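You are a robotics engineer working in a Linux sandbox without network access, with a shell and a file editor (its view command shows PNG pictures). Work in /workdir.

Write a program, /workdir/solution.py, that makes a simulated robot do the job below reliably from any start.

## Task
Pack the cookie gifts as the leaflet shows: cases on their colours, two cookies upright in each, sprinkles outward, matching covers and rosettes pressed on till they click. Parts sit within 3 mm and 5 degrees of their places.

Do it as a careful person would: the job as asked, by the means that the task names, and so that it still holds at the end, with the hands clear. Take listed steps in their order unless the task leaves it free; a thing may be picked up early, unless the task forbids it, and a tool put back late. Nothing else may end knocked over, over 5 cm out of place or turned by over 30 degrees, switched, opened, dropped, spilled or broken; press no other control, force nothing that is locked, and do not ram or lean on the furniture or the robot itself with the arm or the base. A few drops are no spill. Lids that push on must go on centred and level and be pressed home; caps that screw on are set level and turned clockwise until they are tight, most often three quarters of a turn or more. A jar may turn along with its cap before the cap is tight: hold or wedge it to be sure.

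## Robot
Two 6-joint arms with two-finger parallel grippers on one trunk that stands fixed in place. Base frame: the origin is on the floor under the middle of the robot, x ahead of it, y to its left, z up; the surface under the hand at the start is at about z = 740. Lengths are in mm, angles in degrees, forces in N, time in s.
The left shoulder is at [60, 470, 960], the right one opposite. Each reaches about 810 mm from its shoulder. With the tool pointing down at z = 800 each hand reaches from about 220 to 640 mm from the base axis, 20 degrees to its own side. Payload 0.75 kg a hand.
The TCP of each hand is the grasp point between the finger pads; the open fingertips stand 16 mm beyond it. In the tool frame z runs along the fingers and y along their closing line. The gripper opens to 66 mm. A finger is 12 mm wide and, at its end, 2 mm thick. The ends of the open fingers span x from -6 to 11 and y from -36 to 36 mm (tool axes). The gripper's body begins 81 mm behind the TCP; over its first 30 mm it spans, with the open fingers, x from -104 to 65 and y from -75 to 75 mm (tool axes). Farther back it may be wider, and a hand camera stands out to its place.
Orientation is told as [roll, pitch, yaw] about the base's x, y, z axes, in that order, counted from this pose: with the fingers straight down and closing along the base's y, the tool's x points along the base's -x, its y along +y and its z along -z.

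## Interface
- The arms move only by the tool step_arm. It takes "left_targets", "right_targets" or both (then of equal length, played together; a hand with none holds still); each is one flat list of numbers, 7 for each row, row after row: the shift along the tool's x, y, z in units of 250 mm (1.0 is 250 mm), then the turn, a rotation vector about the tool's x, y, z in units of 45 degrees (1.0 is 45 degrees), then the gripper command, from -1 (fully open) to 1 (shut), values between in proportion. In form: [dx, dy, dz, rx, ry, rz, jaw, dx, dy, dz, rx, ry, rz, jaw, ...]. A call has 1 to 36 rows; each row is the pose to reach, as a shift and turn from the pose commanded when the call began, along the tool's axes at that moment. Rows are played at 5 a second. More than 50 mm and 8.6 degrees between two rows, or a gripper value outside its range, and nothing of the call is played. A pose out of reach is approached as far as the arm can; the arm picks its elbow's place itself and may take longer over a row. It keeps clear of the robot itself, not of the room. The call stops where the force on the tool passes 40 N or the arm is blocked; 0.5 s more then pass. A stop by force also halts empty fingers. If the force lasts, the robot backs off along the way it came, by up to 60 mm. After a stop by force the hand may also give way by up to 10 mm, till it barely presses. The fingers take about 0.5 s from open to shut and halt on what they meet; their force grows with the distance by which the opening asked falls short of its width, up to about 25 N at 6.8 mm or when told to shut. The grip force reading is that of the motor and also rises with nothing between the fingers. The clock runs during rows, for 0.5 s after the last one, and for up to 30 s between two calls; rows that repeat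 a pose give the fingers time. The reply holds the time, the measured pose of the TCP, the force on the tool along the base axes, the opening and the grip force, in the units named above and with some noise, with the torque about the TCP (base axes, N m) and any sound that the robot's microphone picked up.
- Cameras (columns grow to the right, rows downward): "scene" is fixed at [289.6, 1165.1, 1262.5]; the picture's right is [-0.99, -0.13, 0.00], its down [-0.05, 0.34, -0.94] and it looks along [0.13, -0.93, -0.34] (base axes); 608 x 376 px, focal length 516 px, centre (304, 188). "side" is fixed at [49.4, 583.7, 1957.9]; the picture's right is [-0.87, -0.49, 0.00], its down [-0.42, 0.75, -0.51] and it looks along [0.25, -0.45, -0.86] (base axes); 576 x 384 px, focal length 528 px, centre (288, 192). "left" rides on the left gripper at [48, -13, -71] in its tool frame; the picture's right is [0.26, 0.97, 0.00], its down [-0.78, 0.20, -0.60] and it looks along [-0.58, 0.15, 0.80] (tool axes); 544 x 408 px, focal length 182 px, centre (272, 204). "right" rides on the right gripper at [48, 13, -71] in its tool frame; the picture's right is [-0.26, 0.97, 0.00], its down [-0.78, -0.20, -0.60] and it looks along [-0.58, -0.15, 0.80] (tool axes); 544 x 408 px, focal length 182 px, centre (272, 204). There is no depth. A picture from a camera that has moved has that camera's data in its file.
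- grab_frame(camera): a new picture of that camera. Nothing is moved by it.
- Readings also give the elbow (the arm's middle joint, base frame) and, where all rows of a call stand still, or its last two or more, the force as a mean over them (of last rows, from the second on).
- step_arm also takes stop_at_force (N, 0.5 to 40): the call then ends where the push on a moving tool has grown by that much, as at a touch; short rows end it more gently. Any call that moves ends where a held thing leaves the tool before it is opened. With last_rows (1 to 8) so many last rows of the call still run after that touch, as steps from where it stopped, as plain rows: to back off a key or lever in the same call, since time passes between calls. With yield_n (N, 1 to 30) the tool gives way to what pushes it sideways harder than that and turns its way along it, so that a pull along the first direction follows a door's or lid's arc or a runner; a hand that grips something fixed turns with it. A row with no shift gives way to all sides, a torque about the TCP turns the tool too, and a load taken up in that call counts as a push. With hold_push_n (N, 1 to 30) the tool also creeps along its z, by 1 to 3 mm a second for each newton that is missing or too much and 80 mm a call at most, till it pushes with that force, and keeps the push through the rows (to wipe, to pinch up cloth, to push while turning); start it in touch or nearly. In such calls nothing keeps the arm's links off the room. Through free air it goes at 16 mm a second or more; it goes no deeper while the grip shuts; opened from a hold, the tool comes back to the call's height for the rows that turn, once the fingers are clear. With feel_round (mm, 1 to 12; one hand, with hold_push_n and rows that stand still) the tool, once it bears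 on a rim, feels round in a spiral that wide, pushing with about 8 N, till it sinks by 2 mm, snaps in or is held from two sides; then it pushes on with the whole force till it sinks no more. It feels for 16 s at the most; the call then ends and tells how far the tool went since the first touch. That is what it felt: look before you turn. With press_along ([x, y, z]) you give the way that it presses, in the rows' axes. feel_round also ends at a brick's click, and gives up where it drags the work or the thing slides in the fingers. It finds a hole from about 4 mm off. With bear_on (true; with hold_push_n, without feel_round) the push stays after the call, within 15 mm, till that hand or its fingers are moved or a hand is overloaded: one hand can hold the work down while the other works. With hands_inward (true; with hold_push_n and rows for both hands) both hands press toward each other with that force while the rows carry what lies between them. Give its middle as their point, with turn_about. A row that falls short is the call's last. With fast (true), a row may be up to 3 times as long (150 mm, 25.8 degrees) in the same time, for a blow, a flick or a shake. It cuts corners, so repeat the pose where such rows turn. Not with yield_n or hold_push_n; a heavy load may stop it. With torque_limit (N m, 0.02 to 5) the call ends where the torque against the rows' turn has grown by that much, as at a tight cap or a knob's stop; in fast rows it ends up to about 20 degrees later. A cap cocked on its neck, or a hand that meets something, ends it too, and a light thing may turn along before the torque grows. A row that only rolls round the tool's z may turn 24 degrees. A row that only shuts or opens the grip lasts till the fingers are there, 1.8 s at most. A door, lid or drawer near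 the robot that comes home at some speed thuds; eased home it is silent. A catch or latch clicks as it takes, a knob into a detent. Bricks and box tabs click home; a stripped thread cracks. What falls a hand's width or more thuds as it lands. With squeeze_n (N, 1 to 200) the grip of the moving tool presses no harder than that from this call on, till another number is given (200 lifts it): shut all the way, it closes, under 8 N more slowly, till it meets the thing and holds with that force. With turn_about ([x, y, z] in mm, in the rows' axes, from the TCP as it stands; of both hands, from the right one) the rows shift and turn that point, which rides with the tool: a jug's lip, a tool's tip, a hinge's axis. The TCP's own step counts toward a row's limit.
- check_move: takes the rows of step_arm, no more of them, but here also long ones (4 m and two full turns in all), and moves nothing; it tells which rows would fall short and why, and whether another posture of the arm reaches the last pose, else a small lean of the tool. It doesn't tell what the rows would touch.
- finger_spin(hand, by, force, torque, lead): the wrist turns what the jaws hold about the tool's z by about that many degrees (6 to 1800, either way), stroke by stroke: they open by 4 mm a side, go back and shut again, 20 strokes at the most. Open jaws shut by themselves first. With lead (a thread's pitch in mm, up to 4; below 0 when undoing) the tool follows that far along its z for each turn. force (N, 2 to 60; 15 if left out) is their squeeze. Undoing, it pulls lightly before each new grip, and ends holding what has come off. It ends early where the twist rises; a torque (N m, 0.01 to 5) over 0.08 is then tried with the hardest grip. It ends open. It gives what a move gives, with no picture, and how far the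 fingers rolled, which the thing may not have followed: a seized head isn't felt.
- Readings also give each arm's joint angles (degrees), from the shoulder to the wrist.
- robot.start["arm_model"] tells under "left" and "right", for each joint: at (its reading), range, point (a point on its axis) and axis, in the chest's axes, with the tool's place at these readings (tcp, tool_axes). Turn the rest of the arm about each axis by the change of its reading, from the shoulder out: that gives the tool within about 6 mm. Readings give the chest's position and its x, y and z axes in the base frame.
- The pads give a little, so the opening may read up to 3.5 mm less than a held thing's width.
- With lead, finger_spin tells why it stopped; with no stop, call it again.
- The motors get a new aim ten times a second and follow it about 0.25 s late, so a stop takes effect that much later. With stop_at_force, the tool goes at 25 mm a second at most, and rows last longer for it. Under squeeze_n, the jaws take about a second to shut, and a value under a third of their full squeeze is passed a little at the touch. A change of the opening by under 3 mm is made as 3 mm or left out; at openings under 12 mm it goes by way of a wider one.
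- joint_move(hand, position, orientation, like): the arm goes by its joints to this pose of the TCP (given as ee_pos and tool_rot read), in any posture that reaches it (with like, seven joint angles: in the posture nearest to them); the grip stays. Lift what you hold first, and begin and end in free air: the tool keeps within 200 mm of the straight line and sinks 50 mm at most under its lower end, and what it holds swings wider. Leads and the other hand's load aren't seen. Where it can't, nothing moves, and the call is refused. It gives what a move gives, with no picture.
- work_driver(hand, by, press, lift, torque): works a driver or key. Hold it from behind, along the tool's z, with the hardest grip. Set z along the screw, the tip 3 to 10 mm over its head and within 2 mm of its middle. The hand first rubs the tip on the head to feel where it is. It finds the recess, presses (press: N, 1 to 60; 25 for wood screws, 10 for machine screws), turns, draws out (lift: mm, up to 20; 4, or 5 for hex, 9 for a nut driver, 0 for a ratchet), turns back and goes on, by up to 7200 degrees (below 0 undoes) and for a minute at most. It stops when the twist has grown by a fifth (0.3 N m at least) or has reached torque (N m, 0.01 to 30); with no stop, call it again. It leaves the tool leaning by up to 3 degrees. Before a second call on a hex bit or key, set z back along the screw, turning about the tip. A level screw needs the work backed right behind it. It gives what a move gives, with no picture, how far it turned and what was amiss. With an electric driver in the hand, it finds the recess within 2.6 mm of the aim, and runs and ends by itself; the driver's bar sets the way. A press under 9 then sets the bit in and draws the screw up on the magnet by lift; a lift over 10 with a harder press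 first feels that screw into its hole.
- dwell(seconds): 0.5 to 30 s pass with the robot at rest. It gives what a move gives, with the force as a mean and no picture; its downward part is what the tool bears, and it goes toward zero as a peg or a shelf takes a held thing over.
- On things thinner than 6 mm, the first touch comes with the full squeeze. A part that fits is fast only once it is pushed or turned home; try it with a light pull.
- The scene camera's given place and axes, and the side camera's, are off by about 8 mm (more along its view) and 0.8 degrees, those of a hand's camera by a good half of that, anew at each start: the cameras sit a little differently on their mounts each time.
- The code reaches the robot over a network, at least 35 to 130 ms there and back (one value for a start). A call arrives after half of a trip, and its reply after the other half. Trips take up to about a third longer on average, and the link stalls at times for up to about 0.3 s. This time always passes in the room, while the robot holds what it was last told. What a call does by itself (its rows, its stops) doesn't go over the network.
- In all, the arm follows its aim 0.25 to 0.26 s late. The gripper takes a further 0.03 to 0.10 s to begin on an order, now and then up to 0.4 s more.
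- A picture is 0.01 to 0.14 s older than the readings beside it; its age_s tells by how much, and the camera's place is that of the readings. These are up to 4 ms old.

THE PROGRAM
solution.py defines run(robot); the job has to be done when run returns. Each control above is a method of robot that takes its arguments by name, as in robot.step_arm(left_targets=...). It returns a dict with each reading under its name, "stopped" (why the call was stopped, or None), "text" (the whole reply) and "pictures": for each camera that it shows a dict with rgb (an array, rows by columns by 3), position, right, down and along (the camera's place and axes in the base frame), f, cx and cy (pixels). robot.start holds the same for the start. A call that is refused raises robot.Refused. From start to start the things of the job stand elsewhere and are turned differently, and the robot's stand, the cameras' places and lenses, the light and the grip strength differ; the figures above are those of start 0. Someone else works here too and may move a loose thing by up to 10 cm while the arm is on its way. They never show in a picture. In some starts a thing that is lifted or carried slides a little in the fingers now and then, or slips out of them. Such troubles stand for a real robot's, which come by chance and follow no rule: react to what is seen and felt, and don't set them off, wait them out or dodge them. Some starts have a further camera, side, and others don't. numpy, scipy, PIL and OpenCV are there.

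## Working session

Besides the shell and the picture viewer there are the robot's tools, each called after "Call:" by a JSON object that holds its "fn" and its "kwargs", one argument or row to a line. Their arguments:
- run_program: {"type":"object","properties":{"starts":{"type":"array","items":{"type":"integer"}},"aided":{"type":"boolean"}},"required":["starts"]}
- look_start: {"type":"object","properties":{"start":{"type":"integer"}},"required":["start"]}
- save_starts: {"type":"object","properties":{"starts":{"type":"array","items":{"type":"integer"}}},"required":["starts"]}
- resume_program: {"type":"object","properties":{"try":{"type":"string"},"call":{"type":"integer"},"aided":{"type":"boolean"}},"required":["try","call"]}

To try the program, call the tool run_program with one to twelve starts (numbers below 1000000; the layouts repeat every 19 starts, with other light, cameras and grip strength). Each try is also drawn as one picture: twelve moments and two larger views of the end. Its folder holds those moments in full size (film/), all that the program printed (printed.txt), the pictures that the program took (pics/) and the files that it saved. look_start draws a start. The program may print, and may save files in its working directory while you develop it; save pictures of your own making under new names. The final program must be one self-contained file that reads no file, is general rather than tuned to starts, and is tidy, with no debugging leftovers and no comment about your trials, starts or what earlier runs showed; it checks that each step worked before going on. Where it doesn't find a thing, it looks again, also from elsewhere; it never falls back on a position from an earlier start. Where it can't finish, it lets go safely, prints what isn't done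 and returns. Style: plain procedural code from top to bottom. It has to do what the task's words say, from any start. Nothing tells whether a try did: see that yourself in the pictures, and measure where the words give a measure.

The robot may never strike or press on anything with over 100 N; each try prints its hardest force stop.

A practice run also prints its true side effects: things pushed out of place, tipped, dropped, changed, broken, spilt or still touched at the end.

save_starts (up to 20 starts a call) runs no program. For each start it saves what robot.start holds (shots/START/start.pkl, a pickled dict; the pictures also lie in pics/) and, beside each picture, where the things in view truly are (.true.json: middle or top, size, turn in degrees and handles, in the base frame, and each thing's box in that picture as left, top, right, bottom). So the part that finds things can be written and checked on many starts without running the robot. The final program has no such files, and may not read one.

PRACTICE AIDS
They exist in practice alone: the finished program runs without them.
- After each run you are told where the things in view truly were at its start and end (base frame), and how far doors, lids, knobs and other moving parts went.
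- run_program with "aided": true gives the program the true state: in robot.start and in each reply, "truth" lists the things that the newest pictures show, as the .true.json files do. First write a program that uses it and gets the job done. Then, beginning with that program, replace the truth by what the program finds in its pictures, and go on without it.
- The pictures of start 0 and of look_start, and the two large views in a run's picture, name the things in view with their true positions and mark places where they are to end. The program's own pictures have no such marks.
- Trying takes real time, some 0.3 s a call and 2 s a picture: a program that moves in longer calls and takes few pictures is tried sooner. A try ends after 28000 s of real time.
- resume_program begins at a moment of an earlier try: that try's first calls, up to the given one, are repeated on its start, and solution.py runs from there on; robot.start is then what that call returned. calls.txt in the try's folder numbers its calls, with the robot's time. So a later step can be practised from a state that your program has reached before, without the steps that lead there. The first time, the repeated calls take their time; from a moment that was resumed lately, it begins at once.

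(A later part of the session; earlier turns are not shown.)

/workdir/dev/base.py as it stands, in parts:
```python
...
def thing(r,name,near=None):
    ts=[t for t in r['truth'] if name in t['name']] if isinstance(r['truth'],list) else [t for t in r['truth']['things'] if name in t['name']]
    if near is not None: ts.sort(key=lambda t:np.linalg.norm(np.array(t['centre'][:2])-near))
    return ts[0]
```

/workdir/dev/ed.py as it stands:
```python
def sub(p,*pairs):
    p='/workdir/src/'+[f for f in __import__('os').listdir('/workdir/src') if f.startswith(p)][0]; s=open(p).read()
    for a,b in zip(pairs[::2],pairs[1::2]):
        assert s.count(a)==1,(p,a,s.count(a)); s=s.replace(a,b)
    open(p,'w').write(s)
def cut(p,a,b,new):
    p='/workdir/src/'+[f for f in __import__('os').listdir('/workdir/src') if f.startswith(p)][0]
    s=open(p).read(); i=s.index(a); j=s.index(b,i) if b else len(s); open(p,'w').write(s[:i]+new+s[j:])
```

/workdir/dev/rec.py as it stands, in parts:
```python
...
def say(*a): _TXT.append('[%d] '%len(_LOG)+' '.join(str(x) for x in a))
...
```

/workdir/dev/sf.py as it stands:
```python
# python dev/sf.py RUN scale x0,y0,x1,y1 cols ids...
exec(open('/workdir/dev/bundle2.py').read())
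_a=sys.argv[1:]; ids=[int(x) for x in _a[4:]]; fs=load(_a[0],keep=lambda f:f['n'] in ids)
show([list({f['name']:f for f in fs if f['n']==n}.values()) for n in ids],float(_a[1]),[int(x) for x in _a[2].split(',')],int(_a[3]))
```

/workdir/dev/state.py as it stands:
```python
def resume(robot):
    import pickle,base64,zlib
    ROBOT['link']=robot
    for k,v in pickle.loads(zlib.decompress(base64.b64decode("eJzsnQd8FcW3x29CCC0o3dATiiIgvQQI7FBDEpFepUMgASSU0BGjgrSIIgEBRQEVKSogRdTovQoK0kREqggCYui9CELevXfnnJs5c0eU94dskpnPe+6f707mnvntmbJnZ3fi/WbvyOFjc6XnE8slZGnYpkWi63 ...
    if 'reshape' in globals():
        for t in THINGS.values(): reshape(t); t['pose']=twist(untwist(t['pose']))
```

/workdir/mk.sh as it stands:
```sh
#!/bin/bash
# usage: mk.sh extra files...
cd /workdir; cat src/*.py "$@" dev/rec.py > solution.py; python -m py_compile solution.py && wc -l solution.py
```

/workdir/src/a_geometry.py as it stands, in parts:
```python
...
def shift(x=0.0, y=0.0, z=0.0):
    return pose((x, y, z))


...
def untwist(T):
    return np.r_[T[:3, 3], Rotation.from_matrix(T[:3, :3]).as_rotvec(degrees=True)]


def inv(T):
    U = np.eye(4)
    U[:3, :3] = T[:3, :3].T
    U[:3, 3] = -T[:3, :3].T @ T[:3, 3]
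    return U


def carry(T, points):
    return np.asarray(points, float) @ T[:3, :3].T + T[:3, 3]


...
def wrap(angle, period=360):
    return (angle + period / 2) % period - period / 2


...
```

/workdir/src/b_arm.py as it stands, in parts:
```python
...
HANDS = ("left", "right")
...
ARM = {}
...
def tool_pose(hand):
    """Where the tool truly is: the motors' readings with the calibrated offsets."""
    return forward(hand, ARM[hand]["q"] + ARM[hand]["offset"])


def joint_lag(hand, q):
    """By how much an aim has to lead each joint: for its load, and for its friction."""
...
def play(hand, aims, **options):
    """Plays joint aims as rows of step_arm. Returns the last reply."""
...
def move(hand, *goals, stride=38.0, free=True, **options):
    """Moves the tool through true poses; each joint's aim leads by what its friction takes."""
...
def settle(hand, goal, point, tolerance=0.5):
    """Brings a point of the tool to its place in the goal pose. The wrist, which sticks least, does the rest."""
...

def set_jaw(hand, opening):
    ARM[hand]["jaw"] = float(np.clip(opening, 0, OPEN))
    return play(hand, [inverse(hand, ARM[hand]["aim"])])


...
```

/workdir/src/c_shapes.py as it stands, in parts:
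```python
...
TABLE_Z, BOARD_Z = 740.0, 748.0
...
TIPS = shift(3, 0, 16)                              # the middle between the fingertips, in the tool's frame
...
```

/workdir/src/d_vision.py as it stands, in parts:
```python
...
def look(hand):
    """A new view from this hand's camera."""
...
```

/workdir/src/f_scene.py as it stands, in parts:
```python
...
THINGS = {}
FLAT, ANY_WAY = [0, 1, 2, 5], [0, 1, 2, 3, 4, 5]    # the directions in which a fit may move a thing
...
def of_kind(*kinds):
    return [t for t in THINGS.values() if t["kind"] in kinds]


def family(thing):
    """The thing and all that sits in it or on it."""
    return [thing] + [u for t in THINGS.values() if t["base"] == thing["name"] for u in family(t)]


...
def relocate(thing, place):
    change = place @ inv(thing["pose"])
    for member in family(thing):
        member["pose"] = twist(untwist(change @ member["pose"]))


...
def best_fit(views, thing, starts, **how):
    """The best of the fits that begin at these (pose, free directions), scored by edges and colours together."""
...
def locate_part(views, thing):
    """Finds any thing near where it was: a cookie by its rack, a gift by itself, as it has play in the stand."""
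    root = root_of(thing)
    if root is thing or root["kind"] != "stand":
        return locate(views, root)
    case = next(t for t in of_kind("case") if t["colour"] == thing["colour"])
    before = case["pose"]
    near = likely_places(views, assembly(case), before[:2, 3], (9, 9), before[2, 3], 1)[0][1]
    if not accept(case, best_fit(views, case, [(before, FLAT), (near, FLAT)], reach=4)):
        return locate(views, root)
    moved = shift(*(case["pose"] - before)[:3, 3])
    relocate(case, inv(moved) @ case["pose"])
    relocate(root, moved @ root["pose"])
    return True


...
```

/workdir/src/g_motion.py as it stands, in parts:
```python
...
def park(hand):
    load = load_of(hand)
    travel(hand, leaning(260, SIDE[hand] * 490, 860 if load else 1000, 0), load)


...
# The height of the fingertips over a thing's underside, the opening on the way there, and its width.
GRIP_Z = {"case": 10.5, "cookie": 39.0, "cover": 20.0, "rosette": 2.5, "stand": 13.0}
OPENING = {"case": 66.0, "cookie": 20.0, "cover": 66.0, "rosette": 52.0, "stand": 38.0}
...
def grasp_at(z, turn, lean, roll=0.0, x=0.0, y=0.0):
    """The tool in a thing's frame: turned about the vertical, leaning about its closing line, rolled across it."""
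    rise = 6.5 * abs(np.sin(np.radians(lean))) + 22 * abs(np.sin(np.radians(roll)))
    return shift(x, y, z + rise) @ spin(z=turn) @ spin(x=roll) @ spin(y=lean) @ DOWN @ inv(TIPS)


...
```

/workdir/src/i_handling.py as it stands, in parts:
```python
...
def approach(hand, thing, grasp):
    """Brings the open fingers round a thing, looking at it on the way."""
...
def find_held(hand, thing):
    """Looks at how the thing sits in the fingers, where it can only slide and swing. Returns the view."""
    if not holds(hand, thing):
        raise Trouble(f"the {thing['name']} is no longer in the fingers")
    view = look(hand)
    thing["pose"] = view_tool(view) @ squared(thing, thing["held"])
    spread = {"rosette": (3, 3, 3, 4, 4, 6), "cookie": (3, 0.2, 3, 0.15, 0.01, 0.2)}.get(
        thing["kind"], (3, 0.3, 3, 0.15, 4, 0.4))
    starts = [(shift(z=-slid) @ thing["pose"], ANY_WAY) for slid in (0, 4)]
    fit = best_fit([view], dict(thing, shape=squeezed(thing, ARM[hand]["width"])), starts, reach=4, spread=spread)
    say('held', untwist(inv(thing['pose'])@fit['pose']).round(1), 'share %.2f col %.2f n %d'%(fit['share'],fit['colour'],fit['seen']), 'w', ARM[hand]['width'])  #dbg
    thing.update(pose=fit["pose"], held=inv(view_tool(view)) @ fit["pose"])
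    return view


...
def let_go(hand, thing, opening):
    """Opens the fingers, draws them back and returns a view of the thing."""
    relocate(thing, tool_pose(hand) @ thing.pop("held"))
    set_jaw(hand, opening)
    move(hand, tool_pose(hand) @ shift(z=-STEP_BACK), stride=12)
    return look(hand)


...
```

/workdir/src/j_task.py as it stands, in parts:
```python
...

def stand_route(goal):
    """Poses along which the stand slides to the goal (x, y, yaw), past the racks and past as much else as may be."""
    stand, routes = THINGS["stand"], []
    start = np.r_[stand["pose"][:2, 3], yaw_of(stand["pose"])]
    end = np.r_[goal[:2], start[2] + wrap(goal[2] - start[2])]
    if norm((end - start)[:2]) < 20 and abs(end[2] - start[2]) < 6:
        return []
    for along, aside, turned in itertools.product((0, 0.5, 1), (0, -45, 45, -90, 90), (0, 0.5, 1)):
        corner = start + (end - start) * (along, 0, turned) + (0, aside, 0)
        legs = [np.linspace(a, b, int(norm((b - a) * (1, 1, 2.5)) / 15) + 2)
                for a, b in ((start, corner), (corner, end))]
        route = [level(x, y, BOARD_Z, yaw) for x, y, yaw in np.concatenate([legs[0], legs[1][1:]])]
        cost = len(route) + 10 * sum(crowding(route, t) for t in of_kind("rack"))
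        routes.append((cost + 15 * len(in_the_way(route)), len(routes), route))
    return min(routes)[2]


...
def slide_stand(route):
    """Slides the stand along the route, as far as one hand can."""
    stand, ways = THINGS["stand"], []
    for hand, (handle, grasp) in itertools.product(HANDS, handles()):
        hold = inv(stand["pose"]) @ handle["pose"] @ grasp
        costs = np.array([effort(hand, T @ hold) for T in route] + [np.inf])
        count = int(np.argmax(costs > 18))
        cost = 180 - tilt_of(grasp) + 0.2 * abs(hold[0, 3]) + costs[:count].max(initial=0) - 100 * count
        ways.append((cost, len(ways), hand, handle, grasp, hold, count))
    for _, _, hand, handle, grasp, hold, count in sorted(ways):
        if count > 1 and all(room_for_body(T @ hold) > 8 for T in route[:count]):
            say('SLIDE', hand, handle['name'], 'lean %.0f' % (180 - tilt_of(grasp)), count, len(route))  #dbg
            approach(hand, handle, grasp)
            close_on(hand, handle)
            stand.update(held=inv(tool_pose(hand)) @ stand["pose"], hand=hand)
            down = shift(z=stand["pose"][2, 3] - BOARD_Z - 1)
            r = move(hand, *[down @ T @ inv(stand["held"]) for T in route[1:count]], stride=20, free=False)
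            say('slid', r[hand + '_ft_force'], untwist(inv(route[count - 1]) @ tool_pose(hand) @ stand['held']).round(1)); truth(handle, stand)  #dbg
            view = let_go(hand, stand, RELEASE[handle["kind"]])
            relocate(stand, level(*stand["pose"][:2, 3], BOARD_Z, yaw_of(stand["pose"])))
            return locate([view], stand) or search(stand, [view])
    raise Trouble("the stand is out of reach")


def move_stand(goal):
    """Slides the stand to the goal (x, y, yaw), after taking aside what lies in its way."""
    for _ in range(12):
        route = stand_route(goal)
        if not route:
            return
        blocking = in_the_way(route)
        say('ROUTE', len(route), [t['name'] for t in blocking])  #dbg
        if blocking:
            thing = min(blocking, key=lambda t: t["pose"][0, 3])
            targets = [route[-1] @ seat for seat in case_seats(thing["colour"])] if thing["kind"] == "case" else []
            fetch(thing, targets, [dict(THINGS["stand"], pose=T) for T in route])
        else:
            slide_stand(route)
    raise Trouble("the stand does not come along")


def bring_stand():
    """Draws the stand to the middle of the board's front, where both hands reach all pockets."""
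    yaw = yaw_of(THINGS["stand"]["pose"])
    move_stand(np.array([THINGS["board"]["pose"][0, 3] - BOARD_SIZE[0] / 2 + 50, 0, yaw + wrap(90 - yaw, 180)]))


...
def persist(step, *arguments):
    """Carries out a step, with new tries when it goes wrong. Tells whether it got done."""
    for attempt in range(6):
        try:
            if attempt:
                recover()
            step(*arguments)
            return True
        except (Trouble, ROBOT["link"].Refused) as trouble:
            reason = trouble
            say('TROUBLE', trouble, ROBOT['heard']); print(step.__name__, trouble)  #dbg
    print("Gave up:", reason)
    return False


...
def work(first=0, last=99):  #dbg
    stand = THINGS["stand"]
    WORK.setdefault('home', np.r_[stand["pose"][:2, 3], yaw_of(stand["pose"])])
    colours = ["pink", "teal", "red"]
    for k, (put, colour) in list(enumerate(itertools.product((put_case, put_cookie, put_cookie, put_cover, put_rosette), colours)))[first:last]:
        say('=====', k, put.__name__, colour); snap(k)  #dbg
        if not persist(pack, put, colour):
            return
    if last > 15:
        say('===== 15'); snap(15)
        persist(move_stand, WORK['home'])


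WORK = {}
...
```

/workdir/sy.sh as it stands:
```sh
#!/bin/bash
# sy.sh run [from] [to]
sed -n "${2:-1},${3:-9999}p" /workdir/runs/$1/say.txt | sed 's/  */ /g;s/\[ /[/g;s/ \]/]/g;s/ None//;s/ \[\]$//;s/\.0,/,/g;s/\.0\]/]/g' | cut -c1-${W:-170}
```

```bash
cd /workdir && W=130 ./sy.sh 019_start8 | grep -v "held\|settled" | head -n 50
```

```text
[0] ===== 14 put_rosette red
[0] DELIVER rosette 3 left lean 0 cost 1
[3] fit rosette 3 [0.4 1.1 -1.1 0. 0. -2.8] share 0.54 col 0.86 n 82 
[5] fit rosette 3 [0.9 -0.2 0.4 0. 0. 20.7] share 0.79 col 0.82 n 78 
[7] at grasp [-0.14 -0.82 0.61]
[8] closed 32.8 33.6
[11] lookouts 6 [84, 82, 73]
[13] fit red case [-0.2 -1.9 0.4 0. 0. 0.5] share 0.71 col 0.99 n 120 
[20] fit red case [0. 0.1 -0. 0. 0. 0.] share 0.53 col 0.87 n 73 
[20] OFF [0.9 -0.8 9.2 -0. -0. -0.5] [0.9 -0.8 9.2 -0. -0. -0.5]
[20] true [1. 0. 39.] yaw 49.0 tilt 2
[23] fit red case [0. 0.1 -0.1 0. 0. 0.] share 0.46 col 0.82 n 68 
[23] OFF [0.3 0.1 6.3 0.2 -0.4 0.6] [0.2 0. 6.3 0.2 -0.4 0.6]
[23] true [-0. 0. 36.] yaw 49.0 tilt 2
[25] press 4 [-0.7, 1.3, 10.2] [0.1 -0.4 0.3] 
[26] press 8 [-3.5, 5.9, 10] [0.1 -0.5 0.2] 
[27] press 12 [-4, 6.9, 12.5] [0.1 -0.6 0.2] 
[28] press 16 [-4.1, 5.5, 17.3] [0.2 -0.6 0.1] 
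[29] press 20 [-2.9, 6.1, 17.6] [0.1 -0.6 0.1] 
[30] press 24 [-3.7, 7.3, 21.4] [0.3 -0.6 0.] 
[31] press 28 [-2.5, 4, 24.8] [0.3 -0.6 -0.1] 
[31] NOT HOME
[31] true [0. 0. 30.] yaw 48.0 tilt 2
[34] fit red case [-0.4 0.2 -0.7 0. 0. 0.2] share 0.71 col 0.98 n 112 
[38] fit red case [0. -0.1 0. 0. 0. -0.] share 0.50 col 0.82 n 70 
[38] OFF [0.6 -0.2 8.8 0.2 -0.2 0.2] [0.7 -0.2 8.8 0.2 -0.2 0.2]
[38] true [0. 1. 38.] yaw 48.0 tilt 2
[40] press 4 [2.2, -4.5, 9.9] [0.6 -0.5 0.7] 
[41] press 8 [3.5, -7.3, 13.4] [0.6 -0.5 0.6] 
[42] press 12 [4.1, -6.8, 15.5] [0.6 -0.4 0.6] 
[43] press 16 [3.3, -4.7, 19.2] [0.6 -0.4 0.5] 
[44] press 20 [3.7, -6.6, 20.5] [0.5 -0.2 0.5] 
[45] press 24 [3.5, -5.7, 24.3] [0.5 -0.3 0.3] 
[46] press 28 [3.6, -7.3, 27.4] [0.4 -0.2 0.3] 
[46] NOT HOME
[46] true [0. 0. 30.] yaw 48.0 tilt 2
[49] fit red case [-1.1 -0.3 0.3 0. 0. 0.2] share 0.81 col 0.98 n 120 
[56] fit red case [0. 0. -0. 0. 0. 0.] share 0.51 col 0.84 n 69 
[56] OFF [1. 0.4 8.6 0.1 -0.4 0.3] [1. 0.4 8.6 0.1 -0.4 0.3]
[56] true [-2. 1. 38.] yaw 49.0 tilt 3
[59] fit red case [-0. 0.1 -0. 0. 0. 0.] share 0.46 col 0.87 n 68 
[59] OFF [-0.2 -0.2 9.6 -0.3 0. -0.2] [-0.3 -0.2 9.7 -0.3 0. -0.2]
[59] true [-2. 0. 40.] yaw 49.0 tilt 3
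[61] press 4 [1, -2.2, 7.8] [0.2 -0.9 -0.1] 
[62] press 8 [-0.9, -0.5, 11.5] [0.2 -0.7 -0.5] 
[63] press 12 [2.7, -3.5, 14.2] [0.1 -0.6 -0.5] 
[64] press 16 [2.9, -4.8, 17.1] [0.1 -0.6 -0.6] 
[65] press 20 [2, -2.9, 18] [-0.1 -0.4 -0.6] 
[66] press 24 [-0.7, 0.2, 20.6] [-0.1 -0.5 -0.7] 
[67] press 28 [-1.9, 3.3, 23] [-0.1 -0.5 -0.7] 
```

```bash
cd /workdir && W=130 ./sy.sh 019_start8 | grep  "held\|true\|rosette 3\|snap" | cut -c1-100 | head -n 60; python dev/sf.py 019_start8 3 190,130,350,270 3 3 5 10 20 38 59
```

```text
[0] DELIVER rosette 3 left lean 0 cost 1
[3] fit rosette 3 [0.4 1.1 -1.1 0. 0. -2.8] share 0.54 col 0.86 n 82 
[5] fit rosette 3 [0.9 -0.2 0.4 0. 0. 20.7] share 0.79 col 0.82 n 78 
[10] held [-0.7 0.2 1.4 -2.6 0.1 -0.] share 0.69 col 0.90 n 64 w 32.8
[13] held [-0.2 0.7 0.2 1.2 0.6 -1.6] share 0.75 col 0.91 n 73 w 32.8
[20] held [0.5 0.8 0.8 0.2 -0.1 -0.5] share 0.78 col 0.90 n 69 w 32.8
[20] true [1. 0. 39.] yaw 49.0 tilt 2
[23] held [0.1 0.9 0.2 0.2 -0. 0.4] share 0.71 col 0.89 n 70 w 32.8
[23] true [-0. 0. 36.] yaw 49.0 tilt 2
[31] true [0. 0. 30.] yaw 48.0 tilt 2
[34] held [-0.5 0.8 -0.6 -0. 0. -0.1] share 0.69 col 0.89 n 65 w 32.8
[38] held [0.3 0.9 0.4 0.1 0.1 0.1] share 0.74 col 0.91 n 70 w 32.8
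[38] true [0. 1. 38.] yaw 48.0 tilt 2
[46] true [0. 0. 30.] yaw 48.0 tilt 2
[49] held [-0.9 0.7 -1. 0.4 0.7 -0.4] share 0.73 col 0.90 n 74 w 32.8
[56] held [0.7 1. 0.8 0.2 -0.2 0.1] share 0.74 col 0.88 n 76 w 32.8
[56] true [-2. 1. 38.] yaw 49.0 tilt 3
[59] held [-0.3 0.8 -0.5 -0.4 -0. -0.1] share 0.77 col 0.90 n 77 w 32.8
[59] true [-2. 0. 40.] yaw 49.0 tilt 3
[67] true [-1. -1. 30.] yaw 50.0 tilt 3
[70] held [0.4 0.8 0.7 -0.3 -0.7 0.6] share 0.73 col 0.93 n 73 w 32.8
[78] held [0.2 0.9 0.3 0.1 0. -0.4] share 0.71 col 0.90 n 69 w 32.8
[78] true [-1. 1. 39.] yaw 49.0 tilt 2
[86] true [0. 1. 30.] yaw 48.0 tilt 2
[87] TROUBLE the rosette 3 does not go into its place 
[90] held [-1.1 0.6 -1.1 -0.5 1.4 0.2] share 0.83 col 0.89 n 66 w 32.8
[94] fit rosette 3 [0.3 0.1 0.3 0. 0. 2.2] share 0.83 col 0.87 n 78 
[96] DELIVER rosette 3 left lean 0 cost 1
[100] fit rosette 3 [-0.5 -0.1 0.7 0. 0. 0.3] share 0.82 col 0.81 n 78 
[102] fit rosette 3 [0.2 0. -0.6 0. 0. 0.6] share 0.79 col 0.80 n 82 
[107] held [0.2 1.1 1.1 -0.7 -1.1 1.6] share 0.67 col 0.78 n 69 w 32.8
[110] held [-1.5 -0.3 -1.4 -0.8 1.6 -0.6] share 0.72 col 0.86 n 65 w 32.8
[117] held [0. 1.2 1.3 -0.3 0.4 0.5] share 0.71 col 0.87 n 65 w 32.8
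[117] true [0. 1. 41.] yaw -1.0 tilt 3
[123] held [-0.9 0.3 -0.7 0.1 0.6 -0.3] share 0.77 col 0.83 n 65 w 32.8
[123] true [0. 0. 41.] yaw -2.0 tilt 3
[129] press 20 [2.1, -6.1, 19.9] [-0.1 0.6 -2.2] snap
[132] PLACED rosette 3 [-0.2 -0.1 -0.4 -1.2 0.5 -0.2] share 0.77 col 0.84 n 82
[132] true [0. 0. 29.] yaw -2.0 tilt 0
```

View /workdir/tmp/a.png

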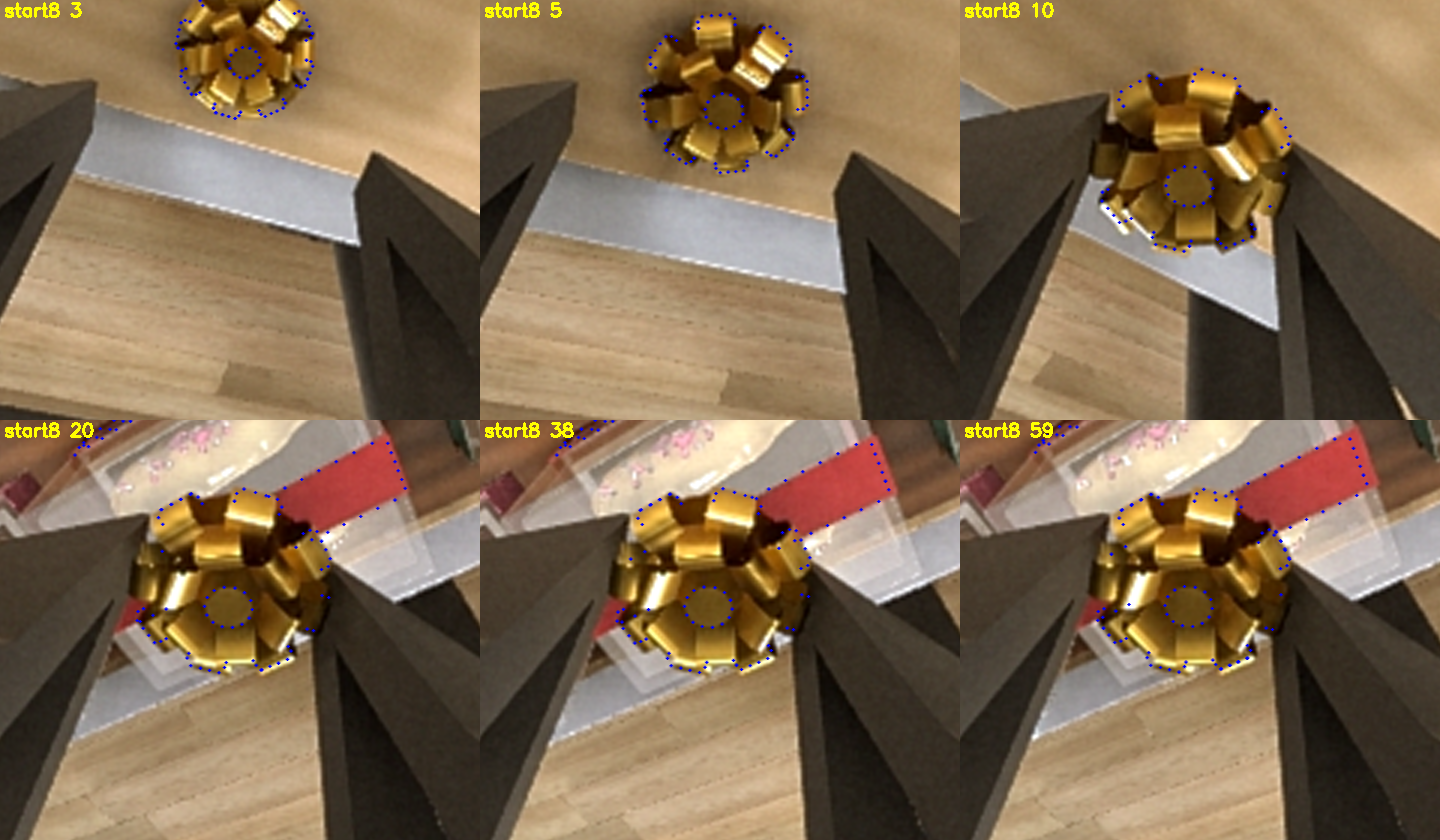

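```bash
cd /workdir && cat > dev/x8.py <<'E'
def run(robot):
    def tr(r):
        ts=r['truth']; a=min((t for t in ts if 'rosette' in t['name']),key=lambda t:abs(t['centre'][1])); b=[t for t in ts if t['name']=='red striped cover'][0]
        return np.subtract(a['centre'],b['centre']),a['yaw']-b['yaw'],a['tilt'],b['tilt']
    def go(rx,ry,rz):
        row=[0,0,0,rx/45,ry/45,rz/45,1]
        r=robot.step_arm(left_targets=row*3,turn_about=[3,0,18.5]); print((rx,ry,rz),r['left_ft_force'],r.get('heard'),r['stopped'],tr(robot.grab_frame(camera='left')))
        return r.get('heard')
    for k in range(2): go(0,0,7)
    for a in ((1.5,0,0),(-3,0,0),(1.5,1.5,0),(0,-3,0),(3,1.5,0),(-6,0,0)):
        if go(*a): break
E
./mk.sh dev/x8.py
```

```text
1647 solution.py
```

Call:
{"fn": "resume_program", "kwargs": {
  "try": "runs/019_start8",
  "call": 587,
  "aided": true
}}

```text
start 8: the program ran to its end; ended at 764 s after 16 calls; force stops 0; side effects: cg rosette is still touched; cg cover red is still touched; picture: runs/020_start8/film.png
truly, at the start (base frame, mm): gift display stand middle [483.0, -22.0, 758.0], turned -91.0 degrees; pink cookie case middle [318.0, -219.0, 760.0], turned -134.0 degrees; gift cookie middle [460.0, 208.0, 780.0], turned -91.0 degrees; gift cookie middle [455.0, -252.0, 780.0], turned -91.0 degrees; red cookie case middle [345.0, 141.0, 760.0], turned 96.0 degrees; gift cookie middle [496.0, 208.0, 780.0], turned -91.0 degrees; gift cookie middle [491.0, -252.0, 780.0], turned -91.0 degrees; teal cookie case middle [389.0, -31.0, 760.0], turned 178.0 degrees; gift cookie middle [532.0, 208.0, 780.0], turned -91.0 degrees; gift cookie middle [527.0, -252.0, 780.0], turned -91.0 degrees; pink striped cover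 middle [462.0, -448.0, 774.0], turned 104.0 degrees; gold rosette middle [327.0, 312.0, 755.0], turned 22.0 degrees; red striped cover middle [598.0, -325.0, 774.0], turned -75.0 degrees; gold rosette middle [549.0, 299.0, 755.0], turned -161.0 degrees; teal striped cover middle [595.0, -421.0, 774.0], turned 73.0 degrees; gold rosette middle [619.0, 266.0, 755.0], turned 121.0 degrees
truly, at the end (base frame, mm): gift display stand middle [351.0, -4.0, 758.0], turned -91.0 degrees; pink cookie case middle [353.0, 88.0, 772.0], turned 89.0 degrees; gift cookie middle [340.0, 90.0, 790.0], turned -91.0 degrees; gift cookie middle [338.0, -92.0, 790.0], turned -91.0 degrees; red cookie case middle [351.0, -4.0, 772.0], turned 87.0 degrees; gift cookie middle [338.0, -3.0, 790.0], turned -93.0 degrees; gift cookie middle [364.0, -4.0, 790.0], turned 88.0 degrees; teal cookie case middle [351.0, -95.0, 772.0], turned -91.0 degrees; gift cookie middle [367.0, 88.0, 790.0], turned 89.0 degrees; gift cookie middle [365.0, -95.0, 790.0], turned 89.0 degrees; pink striped cover middle [353.0, 88.0, 803.0], turned 89.0 degrees; gold rosette middle [351.0, -4.0, 833.0], turned -53.0 degrees; red striped cover middle [351.0, -4.0, 803.0], turned -93.0 degrees; gold rosette middle [353.0, 88.0, 832.0], turned 179.0 degrees; teal striped cover middle [351.0, -95.0, 803.0], turned 88.0 degrees; gold rosette middle [351.0, -95.0, 832.0], turned 88.0 degrees
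(0, 0, 7) [-2.6, 5.7, 22.2] None None (array([ 0.,  0., 30.]), 44.0, 2, 0)
(0, 0, 7) [-1.4, 1.4, 24.7] None None (array([ 0., -1., 30.]), 40.0, 2, 0)
(1.5, 0, 0) [3.6, -5.0, 28.8] None None (array([-1.,  0., 30.]), 40.0, 2, 1)
(-3, 0, 0) [6.1, -7.2, 27.4] None None (array([ 0.,  0., 30.]), 40.0, 2, 0)
(1.5, 1.5, 0) [4.2, -7.6, 28.8] None None (array([ 0.,  0., 30.]), 40.0, 3, 0)
(0, -3, 0) [-2.5, 6.3, 22.0] None None (array([-1.,  0., 30.]), 40.0, 1, 1)
(3, 1.5, 0) [4.8, -9.1, 28.8] None None (array([-1.,  0., 31.]), 40.0, 2, 1)
(-6, 0, 0) [6.4, -9.1, 26.9] None None (array([ 0.,  0., 30.]), 40.0, 2, 0)
```

```bash
cd /workdir && cat > tmp/e.py <<'E'
exec(open('dev/ed.py').read())
sub('f_','''    case = next(t for t in of_kind("case") if t["colour"] == thing["colour"])
''','''    case = next(t for t in of_kind("case") if any(u is thing for u in family(t)))
''')
sub('g_','"rosette": 2.5, "stand"','"rosette": 5.5, "stand"')
sub('i_','"rosette": (3, 3, 3, 4, 4, 6)','"rosette": (3, 1.5, 3, 0.2, 0.7, 0.7)')
E
python tmp/e.py && cat > dev/x7.py <<'E'
def run(robot):
    resume(robot); WORK['home']=np.array([483,-22,-91.])
    t=THINGS['rosette 3']
    for k in range(2):
        try: approach('left',t,grasp_at(16,90,0)); break
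        except Trouble as e: print(e)
    for z in (14,12,10,8,6):
        settle('left',t['pose']@grasp_at(z,90,0),TIPS[:3,3]); set_jaw('left',0); v=look('left')
        f=best_fit([v],t,[(t['pose'],ANY_WAY)],reach=4,spread=(3,3,3,1,1,2))
        print(z,'tips',carry(inv(t['pose'])@tool_pose('left'),TIPS[:3,3]),carry(inv(f['pose'])@tool_pose('left'),TIPS[:3,3]),ARM['left']['width']); set_jaw('left',52)
    work(14,16)
    for h in HANDS: park(h)
E
./mk.sh dev/state.py dev/x7.py
```

```text
1655 solution.py
```

Call:
{"fn": "resume_program", "kwargs": {
  "try": "runs/018_start8",
  "call": 556,
  "aided": true
}}

```text
start 8: the program ran to its end; ended at 1058 s after 298 calls; force stops 0; side effects: none; picture: runs/021_start8/film.png
truly, at the start (base frame, mm): gift display stand middle [483.0, -22.0, 758.0], turned -91.0 degrees; pink cookie case middle [318.0, -219.0, 760.0], turned -134.0 degrees; gift cookie middle [460.0, 208.0, 780.0], turned -91.0 degrees; gift cookie middle [455.0, -252.0, 780.0], turned -91.0 degrees; red cookie case middle [345.0, 141.0, 760.0], turned 96.0 degrees; gift cookie middle [496.0, 208.0, 780.0], turned -91.0 degrees; gift cookie middle [491.0, -252.0, 780.0], turned -91.0 degrees; teal cookie case middle [389.0, -31.0, 760.0], turned 178.0 degrees; gift cookie middle [532.0, 208.0, 780.0], turned -91.0 degrees; gift cookie middle [527.0, -252.0, 780.0], turned -91.0 degrees; pink striped cover middle [462.0, -448.0, 774.0], turned 104.0 degrees; gold rosette middle [327.0, 312.0, 755.0], turned 22.0 degrees; red striped cover middle [598.0, -325.0, 774.0], turned -75.0 degrees; gold rosette middle [549.0, 299.0, 755.0], turned -161.0 degrees; teal striped cover middle [595.0, -421.0, 774.0], turned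 73.0 degrees; gold rosette middle [619.0, 266.0, 755.0], turned 121.0 degrees
truly, at the end (base frame, mm): gift display stand middle [466.0, -10.0, 758.0], turned -86.0 degrees; pink cookie case middle [460.0, 82.0, 772.0], turned 94.0 degrees; gift cookie middle [446.0, 82.0, 791.0], turned -86.0 degrees; gift cookie middle [461.0, -102.0, 791.0], turned -86.0 degrees; red cookie case middle [465.0, -9.0, 772.0], turned 94.0 degrees; gift cookie middle [452.0, -10.0, 791.0], turned -87.0 degrees; gift cookie middle [479.0, -8.0, 791.0], turned 94.0 degrees; teal cookie case middle [473.0, -102.0, 772.0], turned -86.0 degrees; gift cookie middle [474.0, 82.0, 791.0], turned 94.0 degrees; gift cookie middle [486.0, -101.0, 791.0], turned 94.0 degrees; pink striped cover middle [460.0, 82.0, 803.0], turned 95.0 degrees; gold rosette middle [465.0, -9.0, 832.0], turned 3.0 degrees; red striped cover middle [465.0, -9.0, 803.0], turned -86.0 degrees; gold rosette middle [460.0, 82.0, 832.0], turned -176.0 degrees; teal striped cover middle [473.0, -102.0, 803.0], turned 93.0 degrees; gold rosette middle [473.0, -102.0, 832.0], turned 92.0 degrees
the rosette 3 has moved
14 tips [ 1.37 -0.7  15.23] [-1.72 -0.4  16.24] 0.0
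12 tips [ 2.59  1.06 15.67] [ 1.25  2.1  16.64] 0.0
10 tips [ 0.25  0.5  11.08] [-0.5   0.99 11.02] 31.6
8 tips [ 0.21 -0.06  7.51] [-0.52  0.83  7.39] 31.6
6 tips [0.26 0.08 6.27] [-0.68  1.07  6.72] 32.0
move_stand the stand does not come along
```

```bash
cd /workdir && W=130 ./sy.sh 021_start8 | grep -v "settled" | sed -n '/===== 14/,$p' | head -n 62 | cut -c1-120;  grep -c SLIDE runs/021_start8/say.txt
```

```text
[46] ===== 14 put_rosette red
[46] DELIVER rosette 3 left lean 0 cost 2
[49] fit rosette 3 [1.7 0.3 0.2 0. 0. -1.7] share 0.88 col 0.95 n 82 
[51] fit rosette 3 [0.2 -0.3 -0.1 0. 0. 0.6] share 0.73 col 0.89 n 86 
[53] at grasp [0.85 -0.45 -0.13]
[54] closed 32.8 32.8
[56] held [-0.8 1.7 -1.9 -0. -0.1 0.] share 0.63 col 0.88 n 68 w 32.8
[57] lookouts 10 [104, 82, 77]
[59] held [1.1 0. 2. -0. 0. -0.1] share 0.68 col 0.91 n 68 w 32.8
[59] fit red case [0.8 -1.7 -0. 0. 0. 0.4] share 0.63 col 0.98 n 134 
[64] held [0.8 0.4 0.7 0. 0. -0.1] share 0.59 col 0.88 n 69 w 32.8
[64] fit red case [-0.1 0. 0. 0. 0. 0.] share 0.52 col 0.88 n 92 
[64] OFF [0.5 -0.3 8.8 -0.3 0. -0.5] [0.5 -0.4 8.8 -0.3 0. -0.5]
[64] true [1. 0. 38.] yaw 89.0 tilt 2
[66] press 4 [-0.9, 1, 7.2] [0.7 -0.7 0.1] 
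[67] press 8 [3.6, -6.6, 12] [0.5 -0.7 -0.2] 
[68] press 12 [3.3, -6, 13.7] [0.5 -0.5 -0.5] 
[69] press 16 [0.3, -0.8, 15.4] [0.4 -0.3 -1.1] snap
[72] PLACED rosette 3 [-0.5 -0.2 -0.5 0.2 0.6 -0.9] share 0.73 col 0.88 n 82
[72] true [-0. 0. 29.] yaw -90.0 tilt 0
[72] fit red case [-0.2 -0.3 -0.6 0. 0. 0.1] share 0.62 col 0.90 n 163 
[72] ===== 15
[72] ROUTE 11
[72] SLIDE right teal cover lean 0 11 11
[76] fit teal case [0.8 0.4 -0.2 0. 0. -0.5] share 0.81 col 0.92 n 177 
[78] fit teal case [0.1 -0.1 0. 0. 0. -0.] share 0.75 col 0.93 n 174 
[80] at grasp [0.01 0.49 1.25]
[81] closed 49.6 33.2
[82] slid [-14.2, -7.2, 4.9] [-16.8 -23.5 1.9 -0.8 0.1 3.1]
[82] true [91.1 1.8 45.] yaw -1.0 tilt 1
[85] fit stand [0.7 -0.1 0.9 0. 0. 1.1] share 0.65 col 0.81 n 527 
[85] ROUTE 4
[85] SLIDE right teal cover lean 0 4 4
[88] fit teal case [-0.4 -0.1 0.1 -0. 0. -0.5] share 0.76 col 0.98 n 172 
[90] fit teal case [0.1 -0.4 0.1 -0. -0. 0.3] share 0.75 col 0.93 n 174 
[92] at grasp [0.5 0.19 -0.04]
[93] closed 49.6 32.8
[94] slid [-14.5, -6.2, 3.7] [-15.3 -21. 1.7 -0.6 0.3 2.8]
[94] true [93.1 0.1 45.] yaw -3.0 tilt 1
[97] fit stand [0.4 -1.2 0.2 0. 0. 1.8] share 0.56 col 0.83 n 526 
[97] ROUTE 4
[97] SLIDE right teal cover lean 0 4 4
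[100] fit teal case [-0.1 -0.3 0.1 0. 0. -0.] share 0.73 col 0.94 n 172 
[102] fit teal case [-0.5 0. 0.9 -0. 0. -0.3] share 0.76 col 0.92 n 171 
[106] at grasp [0.64 0.74 0.09]
[107] closed 49.6 33.4
[108] slid [-13.3, -7.6, 4.7] [-15.1 -20.3 1.3 -0.4 0.1 3.7]
[108] true [93.1 0.1 45.] yaw -2.0 tilt 0
[111] fit stand [0.2 -1.3 -0.5 0. -0. 1.1] share 0.56 col 0.82 n 519 
[111] ROUTE 4
[111] SLIDE right teal cover lean 0 4 4
[114] fit teal case [-0.4 -0. 1.2 -0. -0. 0.1] share 0.76 col 0.95 n 172 
[116] fit teal case [-0.3 -0.1 0.5 0. 0. -0.1] share 0.73 col 0.90 n 174 
[118] at grasp [0.62 0.27 0.16]
[119] closed 49.6 32.8
[120] slid [-6.5, -1.1, 4.5] [-14.7 -19.7 1.5 -0.1 0.3 3.9]
[120] true [92.2 1.2 45.] yaw -2.0 tilt 0
[123] fit stand [0.2 -1.2 1.2 -0. 0. 1.3] share 0.56 col 0.83 n 526 
[123] ROUTE 4
[123] SLIDE right teal cover lean 0 4 4
[126] fit teal case [-0.5 -0.1 -0.7 0. -0. -0.] share 0.79 col 0.95 n 162 
[128] fit teal case [-0.1 -0.1 0.6 0. -0. -0.1] share 0.76 col 0.94 n 174 
18
```

```bash
cd /workdir && cat > tmp/e.py <<'E'
exec(open('dev/ed.py').read())
sub('g_','"rosette": 5.5, "stand"','"rosette": 6.0, "stand"')
sub('b_','''def set_jaw(''','''def relax(hand):
    """Takes the aim back to where the tool is, so that it pushes no more."""
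    play(hand, [ARM[hand]["q"] + joint_lag(hand, ARM[hand]["q"])[0]])


def set_jaw(''')
sub('i_','''    relocate(thing, tool_pose(hand) @ thing.pop("held"))
''','''    if thing["kind"] not in ("case", "cookie"):
        relax(hand)
    relocate(thing, tool_pose(hand) @ thing.pop("held"))
''')
sub('j_','''            down = shift(z=stand["pose"][2, 3] - BOARD_Z - 1)
            r = move(hand, *[down @ T @ inv(stand["held"]) for T in route[1:count]], stride=20, free=False)
''','''            path = [shift(z=stand["pose"][2, 3] - BOARD_Z - 2) @ T @ inv(stand["held"]) for T in route[1:count]]
            move(hand, *path, stride=20, free=False)
            lag = untwist(inv(tool_pose(hand)) @ path[-1])
            r = move(hand, shift(*(path[-1] - tool_pose(hand))[:2, 3]) @ path[-1], stride=20, free=False)
            say('lag', lag.round(1))  #dbg
''','''< 20 and abs(end[2] - start[2]) < 6:''','''< 22 and abs(end[2] - start[2]) < 9:''')
sub('j_','''            lag = untwist(inv(tool_pose(hand)) @ path[-1])
''','''            lag = untwist(inv(tool_pose(hand)) @ path[-1])  #dbg
''','''print(step.__name__, trouble)''','''print(trouble)''')
sub('j_','''def stand_route(goal):''','''def stand_route(goal, slack):''','''< 22 and abs(end[2] - start[2]) < 9:''','''< slack[0] and abs(end[2] - start[2]) < slack[1]:''',
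'''def move_stand(goal):
    """Slides the stand to the goal (x, y, yaw), after''','''def move_stand(goal, slack):
    """Slides the stand to within slack (mm, degrees) of the goal, after''','route = stand_route(goal)','route = stand_route(goal, slack)',
'''yaw + wrap(90 - yaw, 180)]))''','''yaw + wrap(90 - yaw, 180)]), (22, 9))''',"WORK['home'])","WORK['home'], (30, 18))")
E
python tmp/e.py; ./mk.sh
```

```text
1646 solution.py
```

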